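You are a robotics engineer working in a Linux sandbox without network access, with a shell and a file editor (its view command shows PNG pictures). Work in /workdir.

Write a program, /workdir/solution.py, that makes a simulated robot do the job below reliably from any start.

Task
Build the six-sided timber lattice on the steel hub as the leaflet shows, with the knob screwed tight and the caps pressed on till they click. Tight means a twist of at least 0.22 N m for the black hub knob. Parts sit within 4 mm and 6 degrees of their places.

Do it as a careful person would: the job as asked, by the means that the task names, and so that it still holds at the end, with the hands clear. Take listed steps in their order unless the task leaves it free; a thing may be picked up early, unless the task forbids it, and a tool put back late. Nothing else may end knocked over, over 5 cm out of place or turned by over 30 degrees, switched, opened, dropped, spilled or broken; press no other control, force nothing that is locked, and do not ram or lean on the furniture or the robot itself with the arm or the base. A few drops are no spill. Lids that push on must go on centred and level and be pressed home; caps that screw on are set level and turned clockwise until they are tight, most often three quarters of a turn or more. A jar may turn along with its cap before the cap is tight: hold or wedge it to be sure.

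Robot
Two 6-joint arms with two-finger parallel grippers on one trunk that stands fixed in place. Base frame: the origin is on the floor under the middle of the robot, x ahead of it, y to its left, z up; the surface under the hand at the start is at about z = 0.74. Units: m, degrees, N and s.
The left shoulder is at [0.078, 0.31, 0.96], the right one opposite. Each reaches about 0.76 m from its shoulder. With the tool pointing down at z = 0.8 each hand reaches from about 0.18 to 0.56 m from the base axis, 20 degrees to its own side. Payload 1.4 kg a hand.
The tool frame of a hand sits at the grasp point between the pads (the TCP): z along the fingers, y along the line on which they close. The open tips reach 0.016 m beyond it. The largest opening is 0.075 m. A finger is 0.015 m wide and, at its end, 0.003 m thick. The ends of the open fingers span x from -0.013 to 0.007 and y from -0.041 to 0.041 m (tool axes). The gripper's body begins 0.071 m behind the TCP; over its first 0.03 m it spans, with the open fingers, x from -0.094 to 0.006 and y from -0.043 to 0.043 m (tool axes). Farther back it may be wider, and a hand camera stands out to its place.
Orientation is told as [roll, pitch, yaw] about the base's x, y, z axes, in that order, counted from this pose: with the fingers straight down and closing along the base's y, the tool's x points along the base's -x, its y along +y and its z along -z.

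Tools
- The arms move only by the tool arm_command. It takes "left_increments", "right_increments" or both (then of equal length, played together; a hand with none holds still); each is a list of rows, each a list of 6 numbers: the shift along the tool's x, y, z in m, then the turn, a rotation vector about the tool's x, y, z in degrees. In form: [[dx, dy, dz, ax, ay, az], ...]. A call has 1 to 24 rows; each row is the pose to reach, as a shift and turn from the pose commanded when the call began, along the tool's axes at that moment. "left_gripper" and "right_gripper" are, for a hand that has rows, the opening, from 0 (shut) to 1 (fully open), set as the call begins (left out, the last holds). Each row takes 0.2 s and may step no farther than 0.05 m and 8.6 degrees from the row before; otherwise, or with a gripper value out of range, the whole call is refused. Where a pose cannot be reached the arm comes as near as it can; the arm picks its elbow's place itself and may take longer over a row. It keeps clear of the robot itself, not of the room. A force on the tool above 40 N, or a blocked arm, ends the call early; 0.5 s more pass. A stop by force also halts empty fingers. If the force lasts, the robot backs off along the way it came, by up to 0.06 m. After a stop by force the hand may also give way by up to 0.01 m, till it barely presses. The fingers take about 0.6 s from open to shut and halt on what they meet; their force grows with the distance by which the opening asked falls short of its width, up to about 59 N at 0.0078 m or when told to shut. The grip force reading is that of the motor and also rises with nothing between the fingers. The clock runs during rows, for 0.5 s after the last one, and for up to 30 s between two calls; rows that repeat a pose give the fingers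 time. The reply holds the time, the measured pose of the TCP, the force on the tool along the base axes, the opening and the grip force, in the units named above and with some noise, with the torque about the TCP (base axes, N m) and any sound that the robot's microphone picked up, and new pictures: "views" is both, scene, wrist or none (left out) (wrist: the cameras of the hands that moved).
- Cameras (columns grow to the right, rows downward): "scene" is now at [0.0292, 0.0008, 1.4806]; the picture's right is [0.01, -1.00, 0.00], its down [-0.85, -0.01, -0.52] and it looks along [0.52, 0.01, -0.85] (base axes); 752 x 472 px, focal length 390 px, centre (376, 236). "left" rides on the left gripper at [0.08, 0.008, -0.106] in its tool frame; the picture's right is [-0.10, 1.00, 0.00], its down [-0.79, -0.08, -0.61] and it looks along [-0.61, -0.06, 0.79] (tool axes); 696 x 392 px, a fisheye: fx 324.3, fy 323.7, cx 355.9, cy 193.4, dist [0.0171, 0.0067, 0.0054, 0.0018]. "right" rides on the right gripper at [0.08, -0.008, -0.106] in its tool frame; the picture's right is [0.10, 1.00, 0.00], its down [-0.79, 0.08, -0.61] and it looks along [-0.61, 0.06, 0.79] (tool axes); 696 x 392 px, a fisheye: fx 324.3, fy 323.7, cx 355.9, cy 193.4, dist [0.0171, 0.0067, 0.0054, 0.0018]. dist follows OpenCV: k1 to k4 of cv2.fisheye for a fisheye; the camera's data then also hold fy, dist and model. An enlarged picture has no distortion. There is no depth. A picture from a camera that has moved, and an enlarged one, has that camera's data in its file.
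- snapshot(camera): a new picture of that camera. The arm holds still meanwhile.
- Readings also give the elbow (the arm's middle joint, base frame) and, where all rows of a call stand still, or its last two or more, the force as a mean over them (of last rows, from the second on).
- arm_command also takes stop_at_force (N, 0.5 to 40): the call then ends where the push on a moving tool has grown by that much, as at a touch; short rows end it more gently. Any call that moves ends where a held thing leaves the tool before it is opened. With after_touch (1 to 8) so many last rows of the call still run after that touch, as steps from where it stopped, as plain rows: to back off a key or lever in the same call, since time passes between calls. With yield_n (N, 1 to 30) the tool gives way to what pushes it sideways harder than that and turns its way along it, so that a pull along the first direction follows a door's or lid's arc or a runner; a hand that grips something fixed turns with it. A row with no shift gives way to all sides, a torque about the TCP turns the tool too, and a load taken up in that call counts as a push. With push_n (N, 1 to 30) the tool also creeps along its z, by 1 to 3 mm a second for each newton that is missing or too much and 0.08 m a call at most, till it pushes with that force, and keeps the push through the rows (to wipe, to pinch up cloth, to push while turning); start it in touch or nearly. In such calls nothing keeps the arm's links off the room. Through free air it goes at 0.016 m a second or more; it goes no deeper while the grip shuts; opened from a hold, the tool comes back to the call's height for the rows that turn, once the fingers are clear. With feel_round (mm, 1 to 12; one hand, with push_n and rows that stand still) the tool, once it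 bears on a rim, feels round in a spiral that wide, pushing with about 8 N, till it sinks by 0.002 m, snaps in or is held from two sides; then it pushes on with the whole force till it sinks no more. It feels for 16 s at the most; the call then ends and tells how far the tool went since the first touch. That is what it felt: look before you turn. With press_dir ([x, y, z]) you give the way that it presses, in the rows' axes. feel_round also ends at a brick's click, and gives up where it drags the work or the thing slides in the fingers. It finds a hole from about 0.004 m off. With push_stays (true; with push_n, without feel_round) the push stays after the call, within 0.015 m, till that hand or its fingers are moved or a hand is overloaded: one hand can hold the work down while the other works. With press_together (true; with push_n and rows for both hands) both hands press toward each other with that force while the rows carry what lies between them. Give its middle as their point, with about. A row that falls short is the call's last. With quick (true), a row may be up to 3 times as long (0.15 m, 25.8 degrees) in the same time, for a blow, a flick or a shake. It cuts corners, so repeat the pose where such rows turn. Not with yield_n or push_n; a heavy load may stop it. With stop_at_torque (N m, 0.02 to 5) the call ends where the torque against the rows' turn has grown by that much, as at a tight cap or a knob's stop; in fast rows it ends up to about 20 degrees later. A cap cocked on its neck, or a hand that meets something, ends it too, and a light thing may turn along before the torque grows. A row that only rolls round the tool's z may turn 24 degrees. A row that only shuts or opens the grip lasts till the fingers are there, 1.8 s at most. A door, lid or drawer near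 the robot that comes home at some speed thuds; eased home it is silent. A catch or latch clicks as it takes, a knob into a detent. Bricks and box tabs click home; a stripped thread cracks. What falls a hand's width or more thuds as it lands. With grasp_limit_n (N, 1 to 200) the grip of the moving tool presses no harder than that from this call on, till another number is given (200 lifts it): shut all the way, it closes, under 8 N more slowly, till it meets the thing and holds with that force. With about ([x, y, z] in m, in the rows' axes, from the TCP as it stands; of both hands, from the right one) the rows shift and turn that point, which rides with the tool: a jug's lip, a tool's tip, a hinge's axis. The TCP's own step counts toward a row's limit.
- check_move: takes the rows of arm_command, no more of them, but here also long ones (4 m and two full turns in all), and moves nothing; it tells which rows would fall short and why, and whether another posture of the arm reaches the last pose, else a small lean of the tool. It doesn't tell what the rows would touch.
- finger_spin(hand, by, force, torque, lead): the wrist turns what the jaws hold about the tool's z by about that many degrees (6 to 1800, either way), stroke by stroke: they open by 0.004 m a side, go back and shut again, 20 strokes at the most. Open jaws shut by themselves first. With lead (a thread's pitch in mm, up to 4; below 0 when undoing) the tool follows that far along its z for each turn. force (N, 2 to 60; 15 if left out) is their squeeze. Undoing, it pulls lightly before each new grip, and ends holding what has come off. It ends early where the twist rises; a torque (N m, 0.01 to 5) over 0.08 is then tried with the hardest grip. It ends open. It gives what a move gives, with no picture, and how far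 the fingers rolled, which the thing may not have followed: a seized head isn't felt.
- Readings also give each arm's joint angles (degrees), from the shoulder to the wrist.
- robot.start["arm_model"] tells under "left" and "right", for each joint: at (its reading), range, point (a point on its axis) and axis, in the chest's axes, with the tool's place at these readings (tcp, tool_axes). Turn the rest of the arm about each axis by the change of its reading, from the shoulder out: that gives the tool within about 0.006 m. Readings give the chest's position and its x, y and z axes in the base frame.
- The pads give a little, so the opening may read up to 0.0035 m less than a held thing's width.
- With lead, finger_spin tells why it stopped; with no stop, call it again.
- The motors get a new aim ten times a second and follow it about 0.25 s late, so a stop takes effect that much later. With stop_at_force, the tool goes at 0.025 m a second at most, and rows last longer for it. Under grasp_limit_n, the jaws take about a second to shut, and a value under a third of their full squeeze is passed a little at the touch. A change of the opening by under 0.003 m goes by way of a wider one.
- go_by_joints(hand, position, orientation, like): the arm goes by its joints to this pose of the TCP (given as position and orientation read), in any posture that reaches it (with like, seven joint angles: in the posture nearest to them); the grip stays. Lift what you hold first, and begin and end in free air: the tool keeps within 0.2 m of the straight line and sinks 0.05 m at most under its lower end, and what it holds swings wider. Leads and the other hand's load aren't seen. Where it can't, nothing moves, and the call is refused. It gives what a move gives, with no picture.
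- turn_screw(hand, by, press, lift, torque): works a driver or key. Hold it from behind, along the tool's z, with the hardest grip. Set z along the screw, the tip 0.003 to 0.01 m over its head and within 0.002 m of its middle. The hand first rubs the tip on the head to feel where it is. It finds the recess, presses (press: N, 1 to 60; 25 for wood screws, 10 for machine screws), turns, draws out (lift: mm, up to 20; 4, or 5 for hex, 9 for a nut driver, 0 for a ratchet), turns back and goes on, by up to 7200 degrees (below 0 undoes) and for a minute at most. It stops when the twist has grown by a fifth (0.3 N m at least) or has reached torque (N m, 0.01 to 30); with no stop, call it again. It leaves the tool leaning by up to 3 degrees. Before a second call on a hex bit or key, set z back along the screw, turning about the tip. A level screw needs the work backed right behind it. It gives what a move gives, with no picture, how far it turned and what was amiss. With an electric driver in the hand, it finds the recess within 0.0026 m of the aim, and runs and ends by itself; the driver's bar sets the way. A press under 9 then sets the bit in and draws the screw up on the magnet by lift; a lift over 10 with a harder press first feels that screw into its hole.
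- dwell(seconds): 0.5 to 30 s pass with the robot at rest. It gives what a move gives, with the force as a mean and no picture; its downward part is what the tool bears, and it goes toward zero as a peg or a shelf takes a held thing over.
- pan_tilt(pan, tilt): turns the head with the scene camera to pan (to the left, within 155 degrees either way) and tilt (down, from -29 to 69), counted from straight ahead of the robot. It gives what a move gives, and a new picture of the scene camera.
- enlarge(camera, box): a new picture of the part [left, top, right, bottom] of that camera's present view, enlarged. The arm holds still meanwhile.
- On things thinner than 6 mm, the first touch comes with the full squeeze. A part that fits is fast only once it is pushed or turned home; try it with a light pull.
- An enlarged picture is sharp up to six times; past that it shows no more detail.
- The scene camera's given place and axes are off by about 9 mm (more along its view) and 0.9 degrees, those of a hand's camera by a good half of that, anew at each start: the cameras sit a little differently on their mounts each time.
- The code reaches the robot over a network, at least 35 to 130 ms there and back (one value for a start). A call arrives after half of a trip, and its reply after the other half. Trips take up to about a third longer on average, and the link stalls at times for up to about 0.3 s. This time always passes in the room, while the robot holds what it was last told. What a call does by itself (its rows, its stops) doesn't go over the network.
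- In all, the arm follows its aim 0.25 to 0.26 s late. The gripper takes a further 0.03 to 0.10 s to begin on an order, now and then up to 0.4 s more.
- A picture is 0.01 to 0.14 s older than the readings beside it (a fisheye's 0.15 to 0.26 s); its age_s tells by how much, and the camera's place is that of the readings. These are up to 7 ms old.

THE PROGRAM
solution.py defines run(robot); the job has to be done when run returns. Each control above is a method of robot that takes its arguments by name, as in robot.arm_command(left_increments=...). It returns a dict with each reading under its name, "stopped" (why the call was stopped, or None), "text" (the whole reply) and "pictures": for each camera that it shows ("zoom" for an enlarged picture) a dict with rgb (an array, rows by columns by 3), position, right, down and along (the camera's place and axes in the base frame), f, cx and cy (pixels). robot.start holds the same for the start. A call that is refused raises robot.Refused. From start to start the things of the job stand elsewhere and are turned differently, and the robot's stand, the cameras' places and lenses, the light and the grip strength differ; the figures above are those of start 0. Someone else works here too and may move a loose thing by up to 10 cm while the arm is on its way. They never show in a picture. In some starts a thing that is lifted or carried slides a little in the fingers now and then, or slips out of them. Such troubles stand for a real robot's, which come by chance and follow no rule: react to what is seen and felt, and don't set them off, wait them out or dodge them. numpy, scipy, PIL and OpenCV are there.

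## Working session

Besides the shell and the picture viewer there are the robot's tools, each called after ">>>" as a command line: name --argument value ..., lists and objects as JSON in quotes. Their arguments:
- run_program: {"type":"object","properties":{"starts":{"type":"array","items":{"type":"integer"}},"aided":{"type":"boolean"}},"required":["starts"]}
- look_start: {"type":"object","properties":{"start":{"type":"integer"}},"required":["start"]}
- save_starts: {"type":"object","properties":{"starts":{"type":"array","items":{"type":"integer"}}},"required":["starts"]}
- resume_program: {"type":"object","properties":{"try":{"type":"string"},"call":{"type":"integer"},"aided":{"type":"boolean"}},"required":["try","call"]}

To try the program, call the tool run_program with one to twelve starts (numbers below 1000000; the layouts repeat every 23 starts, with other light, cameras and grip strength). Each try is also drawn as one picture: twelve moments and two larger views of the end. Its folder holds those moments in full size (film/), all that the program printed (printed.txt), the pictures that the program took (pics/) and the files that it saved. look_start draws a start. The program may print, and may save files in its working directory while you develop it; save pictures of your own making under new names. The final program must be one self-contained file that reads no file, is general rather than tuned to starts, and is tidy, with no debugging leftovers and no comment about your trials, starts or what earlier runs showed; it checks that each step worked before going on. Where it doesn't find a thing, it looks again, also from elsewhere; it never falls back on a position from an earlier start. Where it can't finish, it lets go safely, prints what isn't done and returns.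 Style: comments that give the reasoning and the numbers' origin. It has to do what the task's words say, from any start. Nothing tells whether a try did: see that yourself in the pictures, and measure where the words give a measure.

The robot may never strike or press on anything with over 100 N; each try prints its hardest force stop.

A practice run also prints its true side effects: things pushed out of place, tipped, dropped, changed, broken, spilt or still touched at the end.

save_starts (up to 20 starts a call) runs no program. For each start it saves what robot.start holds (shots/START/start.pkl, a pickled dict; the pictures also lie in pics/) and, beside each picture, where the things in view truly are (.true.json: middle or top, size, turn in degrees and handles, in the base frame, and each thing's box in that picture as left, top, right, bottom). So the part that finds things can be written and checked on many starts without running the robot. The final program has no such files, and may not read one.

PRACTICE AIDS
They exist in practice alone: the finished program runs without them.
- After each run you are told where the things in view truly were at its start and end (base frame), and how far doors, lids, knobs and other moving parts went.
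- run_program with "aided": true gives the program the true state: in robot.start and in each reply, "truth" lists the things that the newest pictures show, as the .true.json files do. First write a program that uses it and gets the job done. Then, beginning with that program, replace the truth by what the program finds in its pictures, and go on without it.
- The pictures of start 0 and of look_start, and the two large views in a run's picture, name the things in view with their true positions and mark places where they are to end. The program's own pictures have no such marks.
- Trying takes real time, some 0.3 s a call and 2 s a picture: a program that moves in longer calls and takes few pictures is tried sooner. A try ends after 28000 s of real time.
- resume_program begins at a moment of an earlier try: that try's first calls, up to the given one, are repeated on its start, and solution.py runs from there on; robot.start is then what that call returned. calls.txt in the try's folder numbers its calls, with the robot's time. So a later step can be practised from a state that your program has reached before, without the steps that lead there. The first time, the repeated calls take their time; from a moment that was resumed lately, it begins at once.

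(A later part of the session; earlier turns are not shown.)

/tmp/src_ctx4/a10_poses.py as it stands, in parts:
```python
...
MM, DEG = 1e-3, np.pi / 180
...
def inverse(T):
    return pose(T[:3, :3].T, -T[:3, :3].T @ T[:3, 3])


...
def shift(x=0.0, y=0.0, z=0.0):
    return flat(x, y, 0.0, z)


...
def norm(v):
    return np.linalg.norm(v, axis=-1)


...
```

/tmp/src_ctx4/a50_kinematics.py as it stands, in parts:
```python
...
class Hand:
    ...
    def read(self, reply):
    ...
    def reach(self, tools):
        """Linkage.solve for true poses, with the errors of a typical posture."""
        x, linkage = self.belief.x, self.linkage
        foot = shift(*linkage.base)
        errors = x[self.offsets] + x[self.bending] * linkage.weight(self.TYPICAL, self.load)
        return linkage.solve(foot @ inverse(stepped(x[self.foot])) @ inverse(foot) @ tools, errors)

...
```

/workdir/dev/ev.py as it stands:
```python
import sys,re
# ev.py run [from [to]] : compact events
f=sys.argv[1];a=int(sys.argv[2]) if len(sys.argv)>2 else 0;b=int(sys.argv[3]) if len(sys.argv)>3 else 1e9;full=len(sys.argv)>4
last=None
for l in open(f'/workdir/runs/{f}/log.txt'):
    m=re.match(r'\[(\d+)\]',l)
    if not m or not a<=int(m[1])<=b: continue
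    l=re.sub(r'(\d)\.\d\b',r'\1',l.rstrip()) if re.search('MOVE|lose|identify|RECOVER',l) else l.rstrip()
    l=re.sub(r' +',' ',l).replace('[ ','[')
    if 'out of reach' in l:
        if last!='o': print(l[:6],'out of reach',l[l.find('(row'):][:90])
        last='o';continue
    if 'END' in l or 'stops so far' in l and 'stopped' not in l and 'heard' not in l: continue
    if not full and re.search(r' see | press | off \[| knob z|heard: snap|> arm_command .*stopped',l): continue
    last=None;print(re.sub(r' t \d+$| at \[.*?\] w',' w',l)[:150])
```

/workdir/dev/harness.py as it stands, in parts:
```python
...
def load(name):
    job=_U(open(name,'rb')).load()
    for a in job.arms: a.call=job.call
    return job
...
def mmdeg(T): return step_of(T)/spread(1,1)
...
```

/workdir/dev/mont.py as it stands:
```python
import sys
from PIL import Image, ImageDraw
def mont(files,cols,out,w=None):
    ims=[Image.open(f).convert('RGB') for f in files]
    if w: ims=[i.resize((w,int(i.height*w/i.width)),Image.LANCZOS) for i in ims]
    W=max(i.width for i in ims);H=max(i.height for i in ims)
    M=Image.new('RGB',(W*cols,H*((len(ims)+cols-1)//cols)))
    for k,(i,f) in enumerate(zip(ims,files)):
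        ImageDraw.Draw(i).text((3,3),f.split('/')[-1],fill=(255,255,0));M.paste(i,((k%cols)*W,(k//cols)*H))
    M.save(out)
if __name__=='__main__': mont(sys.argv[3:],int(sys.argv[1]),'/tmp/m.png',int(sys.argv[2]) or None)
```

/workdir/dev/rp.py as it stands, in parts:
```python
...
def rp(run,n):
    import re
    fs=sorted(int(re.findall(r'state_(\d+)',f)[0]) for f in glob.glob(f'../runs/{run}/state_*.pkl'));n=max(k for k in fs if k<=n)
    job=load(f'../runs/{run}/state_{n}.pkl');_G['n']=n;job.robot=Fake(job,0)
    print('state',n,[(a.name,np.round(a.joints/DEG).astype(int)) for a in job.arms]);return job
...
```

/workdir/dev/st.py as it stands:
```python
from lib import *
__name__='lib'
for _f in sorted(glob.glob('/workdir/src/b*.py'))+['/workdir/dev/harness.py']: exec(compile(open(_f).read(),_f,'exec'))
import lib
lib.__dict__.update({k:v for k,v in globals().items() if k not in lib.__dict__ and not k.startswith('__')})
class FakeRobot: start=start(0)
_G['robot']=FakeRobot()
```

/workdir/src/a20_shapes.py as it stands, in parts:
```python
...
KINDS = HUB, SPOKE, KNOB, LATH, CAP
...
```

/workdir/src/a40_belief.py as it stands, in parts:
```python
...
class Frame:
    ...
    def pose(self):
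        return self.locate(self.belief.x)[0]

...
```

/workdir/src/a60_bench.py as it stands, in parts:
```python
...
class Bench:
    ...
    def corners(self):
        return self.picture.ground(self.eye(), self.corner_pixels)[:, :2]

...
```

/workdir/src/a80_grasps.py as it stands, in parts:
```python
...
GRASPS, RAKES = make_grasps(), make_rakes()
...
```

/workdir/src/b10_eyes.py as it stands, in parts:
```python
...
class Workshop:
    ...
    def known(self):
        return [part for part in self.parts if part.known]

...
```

View /tmp/m.png

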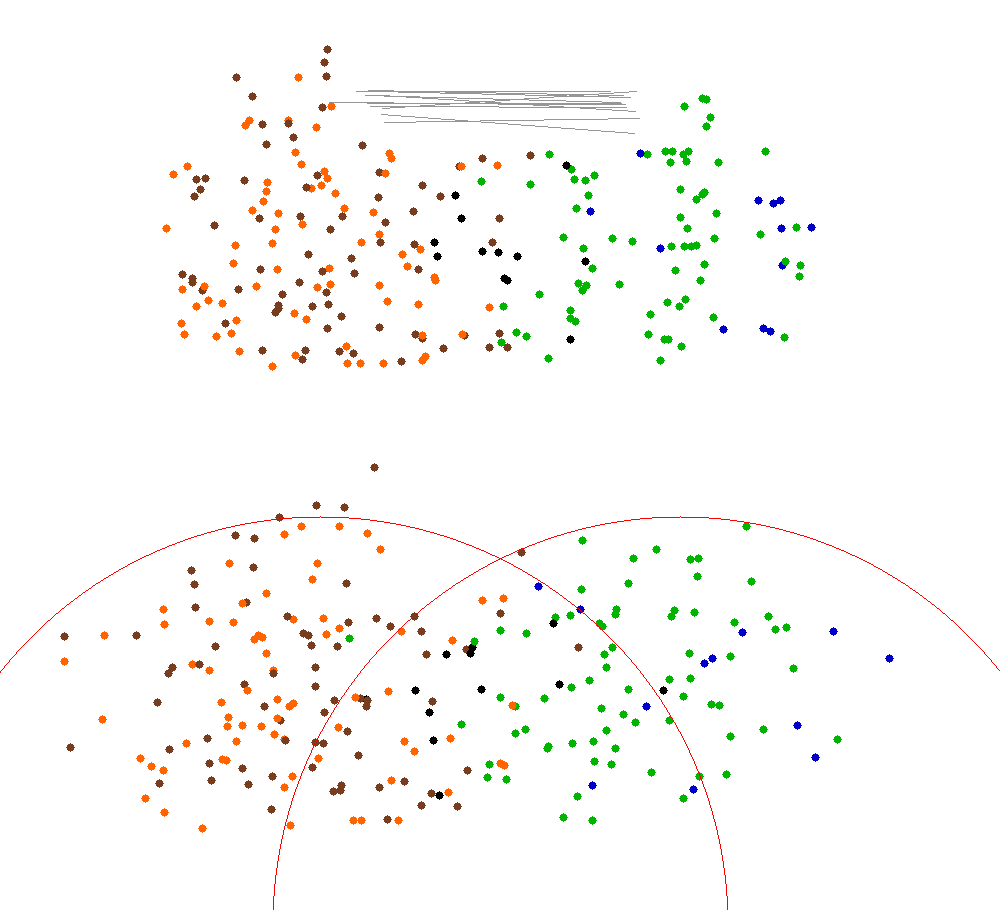

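```bash
cd /workdir/dev; cat > t_far.py <<'E'
from st import *
J=[]
for s in range(12):
    fs=sorted(int(f.split('_')[-1][:-4]) for f in glob.glob(f'../runs/022_start{s}/state_*.pkl'));job=load(f'../runs/022_start{s}/state_{fs[0]}.pkl')
    c=job.bench.corners();c=c[np.argsort(c[:,0])];J.append((job,c[:2].mean(0)))
bad=0;L=[]
for i,(job,f0) in enumerate(J):
    for k,(other,f1) in enumerate(J):
        out=[]
        for p in job.known():
            place=shift(*(f1-f0))@p.pose;d=min(norm(place[:2,3]-a.linkage.base[:2]) for a in job.arms)
            if d<.52: continue
            ok=False
            for tb in (GRASPS,RAKES):
                if p.kind in tb and not ok:
                    tools=(place@p.kind.turns[:,None]@tb[p.kind].tools).reshape(-1,4,4)
                    ok=any((a.reach(tools)[1]>3*DEG).any() for a in other.arms)
            if not ok: out.append((p.kind.name,int(d*1e3)))
        bad+=bool(out);L+=out
print(bad,'of 144')
for k in KINDS: print(k.name,sorted(d for n,d in L if n==k.name))
E
python3 t_far.py
```

```text
25 of 144
hub []
spoke [726, 726, 739, 742, 751, 755, 757, 765, 767, 773, 791, 797]
knob []
lath [667, 682, 683, 683, 713, 716, 717, 720]
cap [680, 681, 688, 690, 694, 698, 699, 702, 703, 719, 739, 752]
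```

```bash
cd /workdir/dev; R=../runs/022_start1; python3 mont.py 2 696 $R/s0560.jpg $R/s0578.jpg $R/s0773.jpg $R/s0774.jpg ../runs/022_start10/s0608.jpg ../runs/022_start10/s0609.jpg; cd ..; python3 dev/ev.py 022_start1 760 790 1 | cut -c1-150
```

```text
[761] see C72 l83 c70 s85 s56 k68 l80 s76 c78 | arm [0.7 0.2 0.9] hub [-1.0 -0.1] held [0.3 0.4 0.9 -0.1 -0.5 0.1] 1.2s
[763] see C69 l81 l88 c81 s82 l87 | arm [0.7 -0.6 -0.5] hub [-0.3 0.3] held [0.1 0.0 0.2 0.1 -0.3 0.1] 1.1s
[766] lined off [1.0 0.5 11.3 0.0 -0.1 -0.0] F [3.4 -3.5 -1.0] op 17.8
[768] > arm_command heard: snap
[768] press 4 0 dz -2.5 F [-0.3 -0.1 3.0]
[769] see C72 l83 l95 s72 c80 l87 | arm [-0.2 -0.2 -0.3] hub [0.1 0.1] held [-0.0 -0.0 0.1 -0.0 -0.0 0.0] 1.1s
[769] slid off [0.6 0.1 0.5 -0.0 -0.3 -0.1] F [1.3 -0.8 -0.2] op 17.8
[773] see c73 l66 l98 s94 c70 c74 s91 l93 | arm [-0.1 -0.0 0.3] hub [0.3 0.3] 1.0s
[774] see c68 l55 l97 s95 c63 c64 k71 s93 c75 | arm [0.8 0.2 0.4] hub [-0.2 -0.5] 1.3s
[774] lose cap 16 [237 29 795]
[774] SETBACK a cap doesn't sit on its pin
[774] RECOVER cap held False op 31 at [237 29 795]
[781] ROUND step 6 missing [] hub [374.6 -21.8 38.3] skews [1.6 1.2 1.1 0.7 0.2 0.7]
[781] MOVE cap 16 right seat 5 from [238 29 795] lean 1 tilt 12 w 19 cost 3 w
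[783] see l79 c59 s97 l98 s97 c59 l88 c77 c80 | arm [0.6 0.9 1.5] hub [-0.2 -0.1] 1.2s
[785] see l71 s97 c89 k82 s88 l95 s98 c77 c63 | arm [-1.4 -0.4 -0.4] hub [0.1 0.1] 1.4s
[789] > arm_command heard: pop
[790] see C76 l99 s74 l94 l74 k70 c82 s94 s89 c81 | arm [2.2 0.1 0.1] hub [-2.7 -1.4] held [-0.2 0.2 -0.7 0.1 3.4 -0.0] 1.7s
```

View /tmp/m.png

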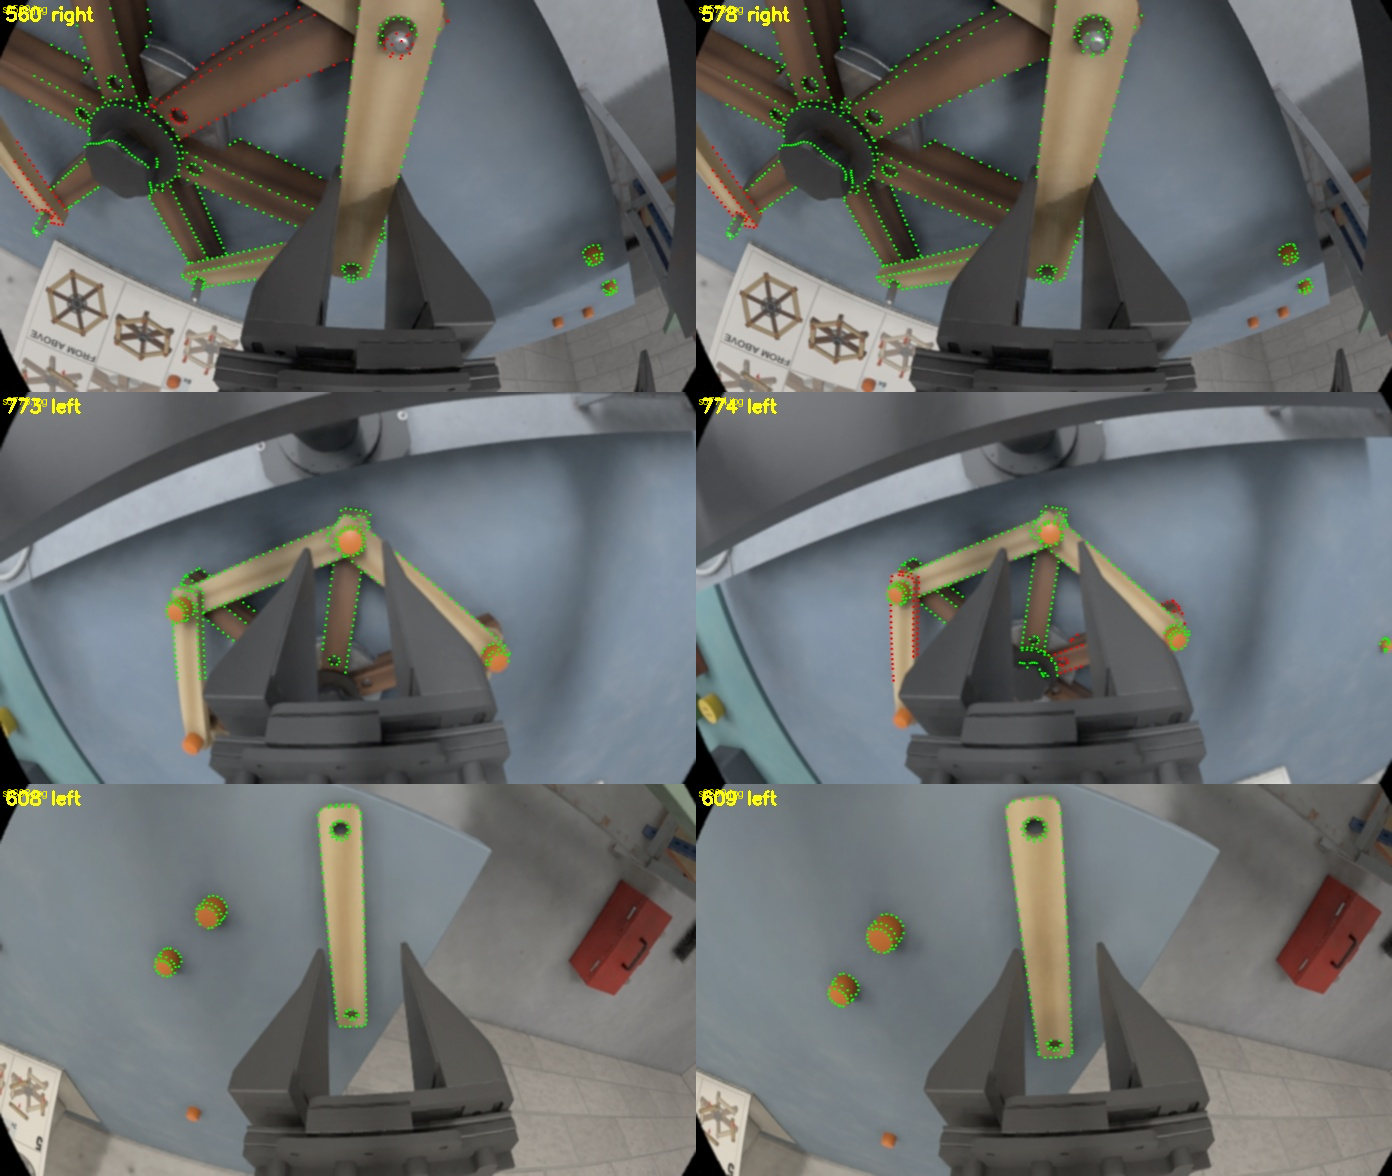

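```bash
cd /workdir; python3 dev/ev.py 022_start7 30 330 | cut -c1-140 | grep -v "identify\|out of reach" | head -40; echo; python3 dev/ev.py 022_start11 30 330 | cut -c1-140 | grep -v "out of reach" | head -40
```

```text
[32] ROUND step 2 missing [] hub [449.7 141.5 36.4] skews []
[32] MOVE spoke 3 left to [481 473] from [297 159 740] lean 0 tilt 0 w 22 cost 2 w
[44] MOVE lath 9 left to [299 -232] from [530 42 740] lean 0 tilt 24 w 24 cost 3 w
[56] MOVE lath 10 left to [337 -103] from [353 -79 740] lean 0 tilt 12 w 24 cost 0 w
[68] MOVE hub 0 left to [371 120] from [449 141 740] lean 0 tilt 0 w 8 cost 0 w
[78] MOVE spoke 4 left seat 2 from [320 316 740] lean 0 tilt 12 w 22 cost 0 w
[93] MOVE spoke 2 left seat 1 from [525 318 740] lean 0 tilt 0 w 22 cost 0 w
[113] MOVE spoke 6 left seat 4 from [429 574 740] lean 0 tilt 0 w 22 cost 0 w
[133] MOVE spoke 3 left seat 0 from [481 476 740] lean 0 tilt 0 w 22 cost 0 w
[151] MOVE spoke 1 left seat 3 from [295 570 740] lean 0 tilt 0 w 22 cost 0 w
[170] MOVE spoke 5 left seat 5 from [650 517 740] lean 0 tilt 36 w 22 cost 5 w
[173] SETBACK the left arm was stopped: stopped in row 11 (left hand): the force on the tool passed its limit at 40 N (the readings are from
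[173] RECOVER spoke held False op 34 at [650 517 740]
[179] ROUND step 2 missing [] hub [373.4 119.0 19.6] skews [0.1 0.1 0.2 -0.1 -0.7]
[179] MOVE spoke 5 left seat 5 from [650 517 740] lean 0 tilt 36 w 22 cost 8 w
[181] lose spoke 5 [650 517 740]
[181] SETBACK a spoke isn't where it was
[181] RECOVER spoke held False op 34 at [650 517 740]
[188] ROUND step 2 missing [] hub [373.4 119.2 19.7] skews [0.1 0.1 0.2 -0.1 -0.7]
[188] MOVE spoke 5 left to [453 551] from [650 518 740] lean 0 tilt 46 w 22 cost 4 w
[194] SETBACK the fingers don't get down beside a spoke
[194] RECOVER spoke held False op 34 at [653 519 740]
[201] ROUND step 2 missing [] hub [373.4 119.2 19.7] skews [0.1 0.1 0.2 -0.1 -0.7]
[201] MOVE spoke 5 left to [453 551] from [653 519 740] lean 0 tilt 46 w 22 cost 5 w
[214] MOVE spoke 5 left seat 5 from [454 552 740] lean 0 tilt 0 w 22 cost 0 w
[237] ROUND step 3 missing [] hub [373.5 119.3 19.7] skews [0.1 0.1 0.2 -0.1 -0.8 0.2]
[237] MOVE knob 7 right to [381 -202] from [622 -61 740] lean 0 tilt 36 w 41 cost 8 w
[250] MOVE knob 7 right seat 0 from [383 -202 740] lean 0 tilt 0 w 41 cost 1 w
[272] MOVE knob 7 left seat 0 from [373 120 774] lean 1 tilt 1 w 41 cost 0 w
[293] SETBACK the fingers have missed a knob
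[293] RECOVER knob held False op 0 at [374 118 773]
[300] lose cap 17 [401 665 740]
[312] SETBACK the right hand has no clear way
[329] SETBACK the right hand has no clear way

[34] ROUND step 2 missing [] hub [561.1 -88.5 13.7] skews []
[34] MOVE lath 11 left to [478 433] from [325 17 740] lean 0 tilt 0 w 24 cost 2 w
[46] MOVE cap 18 right to [263 -167] from [279 86 740] lean 0 tilt 0 w 19 cost 1 w
[60] MOVE hub 0 right to [370 100] from [561 -88 740] lean 0 tilt 24 w 8 cost 0 w
[71] MOVE spoke 5 left seat 4 from [432 222 740] lean 0 tilt 0 w 22 cost 0 w
[80] SETBACK the left arm was stopped: stopped in row 1 (left hand): the held thing left the tool; the commanded pose is now the measured on
[80] RECOVER spoke held True op 0 at [433 221 771]
[81] lose spoke 5 [433 221 771]
[88] identify spoke True [432 224] [432 223 740 -0 -0 -91]
[88] ROUND step 2 missing [] hub [369.6 100.3 30.8] skews []
[88] MOVE spoke 1 left seat 3 from [233 187 740] lean 0 tilt 12 w 22 cost 0 w
[124] MOVE spoke 2 left seat 1 from [365 358 740] lean 0 tilt 0 w 22 cost 0 w
[130] SETBACK the left arm was stopped: stopped in row 16 (left hand): the held thing left the tool; the commanded pose is now the measured 
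[130] RECOVER spoke held True op 0 at [347 267 788]
[131] lose spoke 2 [347 267 788]
[137] identify spoke True [358 284] [356 282 740 -0 -0 -154]
[137] ROUND step 2 missing [] hub [369.4 99.9 31.0] skews [-0.2]
[137] MOVE spoke 5 left seat 4 from [432 222 740] lean 0 tilt 12 w 22 cost 1 w
[156] MOVE spoke 4 left seat 0 from [509 123 740] lean 0 tilt 0 w 22 cost 0 w
[185] MOVE spoke 2 left seat 1 from [355 282 740] lean 0 tilt 24 w 22 cost 1 w
[206] MOVE spoke 6 left seat 5 from [544 327 740] lean 0 tilt 12 w 22 cost 0 w
[226] MOVE spoke 3 left seat 2 from [298 481 740] lean 0 tilt 0 w 22 cost 0 w
[247] ROUND step 3 missing [] hub [369.4 100.2 31.0] skews [-0.2 -0.4 -0.0 -0.1 0.1 0.2]
[247] MOVE knob 7 right seat 0 from [422 -244 740] lean 0 tilt 0 w 41 cost 1 w
[268] MOVE knob 7 left seat 0 from [370 99 776] lean 0 tilt 0 w 41 cost 0 w
[310] SETBACK the fingers have missed a knob
[310] RECOVER knob held False op 0 at [370 99 774]
[317] lose cap 16 [533 410 740]
[317] lose cap 17 [708 360 740]
[317] lose cap 19 [660 304 740]
[319] identify cap True [534 410] [533 410 740 0 0 0]
[319] identify cap True [657 302] [660 303 740 0 0 0]
[319] identify cap False [359 624]
[320] identify cap True [708 361] [708 360 740 0 0 0]
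[320] ROUND step 3 missing [] hub [369.7 101.3 30.9] skews [-0.2 -0.1 0.2 0.1 0.3 0.3]
[320] MOVE knob 7 left seat 0 from [370 101 774] lean 0 tilt 0 w 41 cost 0 w
[321] SETBACK a knob isn't where it was
[321] RECOVER knob held False op 53 at [369 101 774]
[328] ROUND step 3 missing [] hub [369.2 101.8 30.7] skews [-0.5 -0.3 0.1 -0.1 0.2 -0.0]
[328] MOVE knob 7 left seat 0 from [369 101 774] lean 0 tilt 0 w 41 cost 0 w
```

```bash
cd /workdir; python3 dev/ev.py 022_start7 170 213 1 | cut -c1-150 | grep -v "ROUND\|identify"; cd dev; cat > t1.py <<'E'
exec(open('rp.py').read())
for run,n in (('022_start7',173),('022_start7',194)):
    job=rp(run,n);m=job.move;arm=m.arm
    tool=m.part.pose@m.grasp
    j,r=arm.reach(np.array([tool,shift(z=.03)@tool]));print('  ',arm.name,m.part.kind.name,m.grasp[:3,3]*1e3,'want',np.round(j[0]/DEG),r/DEG,'off',mmdeg(inverse(tool)@arm.pose),'F',arm.force,'cmd-read',mmdeg(inverse(arm.reading)@arm.command))
E
python3 t1.py; R=../runs/022_start7; python3 mont.py 2 696 $R/s0171.jpg $R/s0172.jpg $R/s0180.jpg $R/s0181.jpg; grep "^\[173\]" $R/log.txt | cut -c1-420 | head -1
```

```text
[170] see s73 s83 h67 s84 s81 s99 l60 l86 c70 | arm [-0.4 -0.1 -0.3] hub [-0.6 -0.3] 1.0s
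[170] after off [-0.3 -0.2 -0.7 0.0 0.2 -0.1] F [-1.0 0.8 -0.4] op 35.4
[170] MOVE spoke 5 left seat 5 from [650 517 740] lean 0 tilt 36 w 22 cost 5 w
[172] see s55 c71 c84 c79 c78 | arm [-3.6 -0.9 -0.2] hub [0.0 -0.2] 0.4s
[173] > arm_command stops so far: 1, the hardest at 40 N | stopped in row 11 (left hand): the force on the tool passed its limit at 40 N (the readings
[173] SETBACK the left arm was stopped: stopped in row 11 (left hand): the force on the tool passed its limit at 40 N (the readings are from after the
[173] RECOVER spoke held False op 34 at [650 517 740]
[179] MOVE spoke 5 left seat 5 from [650 517 740] lean 0 tilt 36 w 22 cost 8 w
[181] see c70 c83 c72 c90 | arm [-0.6 -0.8 -2.0] hub [0.0 -0.0] 1.1s
[181] lose spoke 5 [650 517 740]
[181] SETBACK a spoke isn't where it was
[181] RECOVER spoke held False op 34 at [650 517 740]
[188] MOVE spoke 5 left to [453 551] from [650 518 740] lean 0 tilt 46 w 22 cost 4 w
[190] see s52 c78 c80 c94 | arm [0.3 0.4 1.5] hub [0.0 0.0] 0.7s
[191] see c51 c93 s66 c76 c87 | arm [-0.1 -0.1 -1.1] hub [0.0 0.0] 0.9s
[194] SETBACK the fingers don't get down beside a spoke
[194] RECOVER spoke held False op 34 at [653 519 740]
[201] MOVE spoke 5 left to [453 551] from [653 519 740] lean 0 tilt 46 w 22 cost 5 w
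[203] see c79 s95 c81 c73 c91 | arm [1.0 0.3 1.3] hub [0.0 -0.1] 0.6s
[204] see s84 c84 c81 c56 c80 | arm [0.3 -0.4 -0.1] hub [-0.0 -0.0] 0.5s
[210] see S84 c83 c87 c92 c65 c73 | arm [-0.7 0.2 1.0] hub [0.0 -0.0] held [-0.7 0.2 -0.3 -0.1 0.7 0.4] 0.7s
state 173 [('left', array([-12,  78,  26,  51, 119,  50])), ('right', array([-76,  13,  85,  81,  91, -11]))]
   left spoke [-36.5   0.0  24.8] want [-12.0  79.0  28.0  47.0 119.0  50.0] [6.6 0.1] off [ -3.1   7.9 -15.6  -1.2   1.2   0.8] F [-0.4 -0.4 -0.5] cmd-read [-0.0  0.0  0.0  0.0  0.0  0.0]
state 194 [('left', array([-13,  78,  34,  33, 126,  46])), ('right', array([-76,  13,  85,  81,  91, -11]))]
   left spoke [-7.9  0.0 23.8] want [-13.0  77.0  36.0  33.0 126.0  46.0] [14.2 12.0] off [-5.1 -0.8 -1.8 -0.1 -0.3 -0.4] F [-11.6  -2.1   1.0] cmd-read [3.1 0.7 1.0 0.0 0.2 0.2]
[173]   > arm_command stops so far: 1, the hardest at 40 N | stopped in row 11 (left hand): the force on the tool passed its limit at 40 N (the readings are from after the stop); the commanded pose is now the measured oneTraceback (most recent call last):
  File "/workdir/dev/mont.py", line 11, in <module>
    if __name__=='__main__': mont(sys.argv[3:],int(sys.argv[1]),'/tmp/m.png',int(sys.argv[2]) or None)
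                             ~~~~^^^^^^^^^^^^^^^^^^^^^^^^^^^^^^^^^^^^^^^^^^^^^^^^^^^^^^^^^^^^^^^^^^^^^
  File "/workdir/dev/mont.py", line 4, in mont
    ims=[Image.open(f).convert('RGB') for f in files]
         ~~~~~~~~~~^^^
    fp = builtins.open(filename, "rb")
FileNotFoundError: [Errno 2] No such file or directory: '../runs/022_start7/s0171.jpg'
```

View /tmp/m.png

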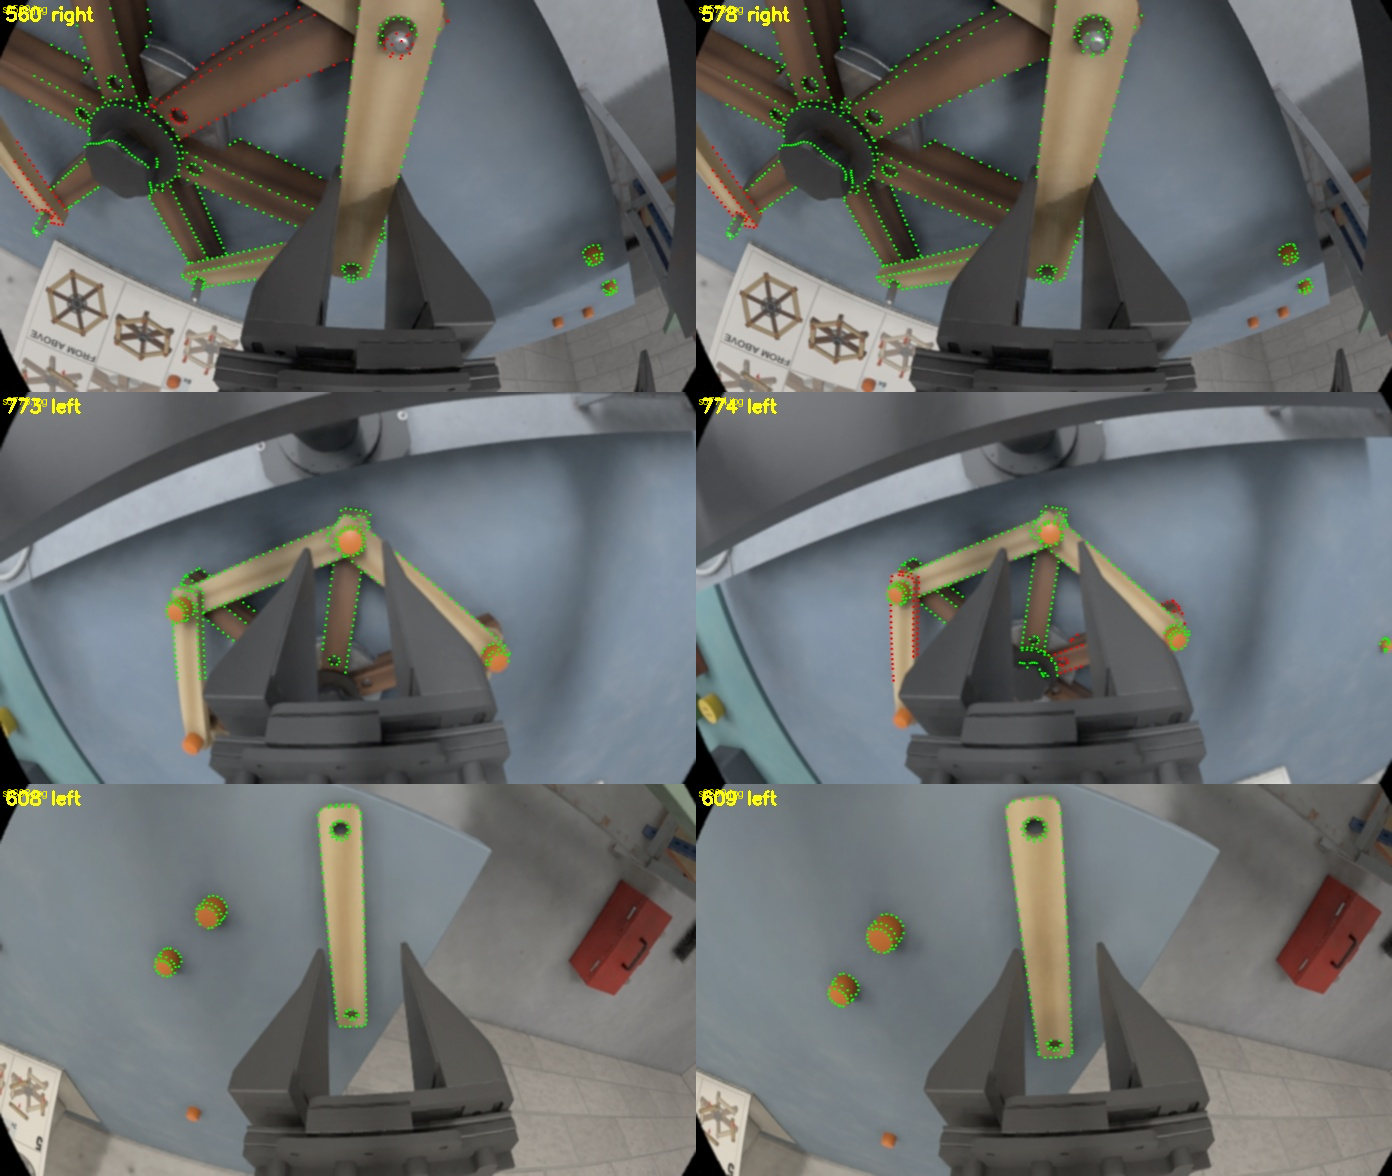

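```bash
cd /workdir; grep -h "knob z" runs/022_start{1,2,9,10}/log.txt | grep -v "twist 0.00" | sed 's/  */ /g' | cut -c1-170; python3 dev/ev.py 022_start2 804 846 1 | cut -c1-120 | grep -v "see\|out of"; cd dev; R=../runs/022_start2; python3 mont.py 2 696 $R/s0844.jpg $R/s0862.jpg
```

```text
[431] knob z 27.9 stroke 180 twist 0.31 [ 2 13 9 11 10 8 13 10 10 9 7 8 6 9 8 11 13 12 13 15 15 32 32 36 39] F [-0.6 0.3 25.3] hub [374.3 -21.2 39.9]
[421] knob z 29.0 stroke 180 twist 0.02 [ 4 8 6 11 7 1 10 5 5 4 3 8 5 9 10 4 5 4 9 6 4 5 10 6 5] F [ 2.6 3.0 26.7] hub [369.9 -0.5 49.7]
[451] knob z 28.5 stroke 180 twist 0.04 [-1 9 5 4 5 7 6 5 8 2 5 1 1 6 9 6 5 8 9 8 3 7 8 3 16] F [ 1.2 0.3 26.1] hub [370.0 -0.5 49.7]
[467] knob z 27.8 stroke 180 twist 0.36 [ 7 17 18 12 19 20 25 31 33 40 50] F [-2.5 -3.1 27.1] hub [370.1 -0.7 49.8]
[405] knob z 29.0 stroke 180 twist -0.00 [ 6 3 4 7 9 11 3 3 7 8 2 8 4 7 8 9 4 8 7 7 9 7 8 3 4] F [ 3.4 2.8 27.4] hub [380.0 -59.9 39.8]
[435] knob z 28.6 stroke 180 twist 0.03 [-1 6 7 7 6 4 9 6 7 8 8 8 9 8 10 4 9 13 11 4 15 0 5 9 11] F [ 1.5 2.8 26.1] hub [379.8 -60.3 39.7]
[459] knob z 28.0 stroke 180 twist 0.39 [-6 7 3 5 5 6 9 13 12 11 18 16 19 24 26 34 40 58] F [ 1.1 1.8 26.1] hub [379.8 -60.7 39.7]
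[472] knob z 28.9 stroke 180 twist -0.05 [ 7 13 10 8 11 10 9 9 14 10 6 11 10 8 12 5 7 5 8 12 -2 1 2 -1 0] F [ 1.6 0.9 26.8] hub [373.1 -60.8 -20.6]
[506] knob z 25.4 stroke 180 twist -0.01 [ 4 11 10 18 12 10 13 12 13 12 8 13 6 7 4 7 2 6 3 2 2 7 3 6 6 8 -2] F [ 1.7 1.6 27.6] hub [373.3 -60.4 -20.6]
[537] knob z 27.2 stroke 180 twist 0.30 [ 7 4 13 8 14 9 11 13 9 6 10 10 4 9 3 8 13 9 19 11 24 23 36 33 36] F [ 2.8 0.4 28.6] hub [373.2 -60.1 -20.6]
[804] ROUND step 6 missing [] hub [367.1 -2.0 49.3] skews [1.6 1.2 1.5 1.7 1.9 1.4]
[804] MOVE cap 15 right seat 2 from [223 21 797] lean 1 tilt 22 w 19 cost 3 w
[810] > arm_command heard: pop, pop, pop | stops so far: 2
[811] SETBACK the lattice isn't where it was
[811] RECOVER cap held True op 17 at [230 18 847]
[814] > arm_command stops so far: 2 | stopped in row 12 (right hand): the held thing left the tool; the commanded pose i
[814] SETBACK the right arm was stopped: stopped in row 12 (right hand): the held thing left the tool; the commanded pos
[814] RECOVER cap held True op 0 at [274 -214 847]
[815] lose cap 15 [274 -214 847]
[821] lose cap 18 [404 -287 790]
[822] identify cap False [251 4]
[823] identify cap False [377 -224]
[825] identify cap True [379 -224] [382 -224 740 0 0 0]
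[825] identify cap False [249 8]
[834] identify cap False [598 -147]
[834] ROUND step 6 missing [(18, 'cap')] hub [400.9 -137.8 29.1] skews [1.6 1.3 1.4 1.5 1.9 1.5]
[834] SETBACK no part for step 6 can be taken
[838] identify cap False [251 4]
[840] identify cap True [251 3] [251 3 740 0 0 0]
[840] ROUND step 6 missing [] hub [402.5 -142.3 29.5] skews [1.6 1.3 1.4 1.5 1.8 1.5]
[840] MOVE cap 18 right seat 4 from [251 3 740] lean 0 tilt 0 w 19 cost 1 w
[844] lose cap 18 [251 3 740]
[844] SETBACK a cap isn't where it was
[844] RECOVER cap held False op 31 at [251 3 740]
```

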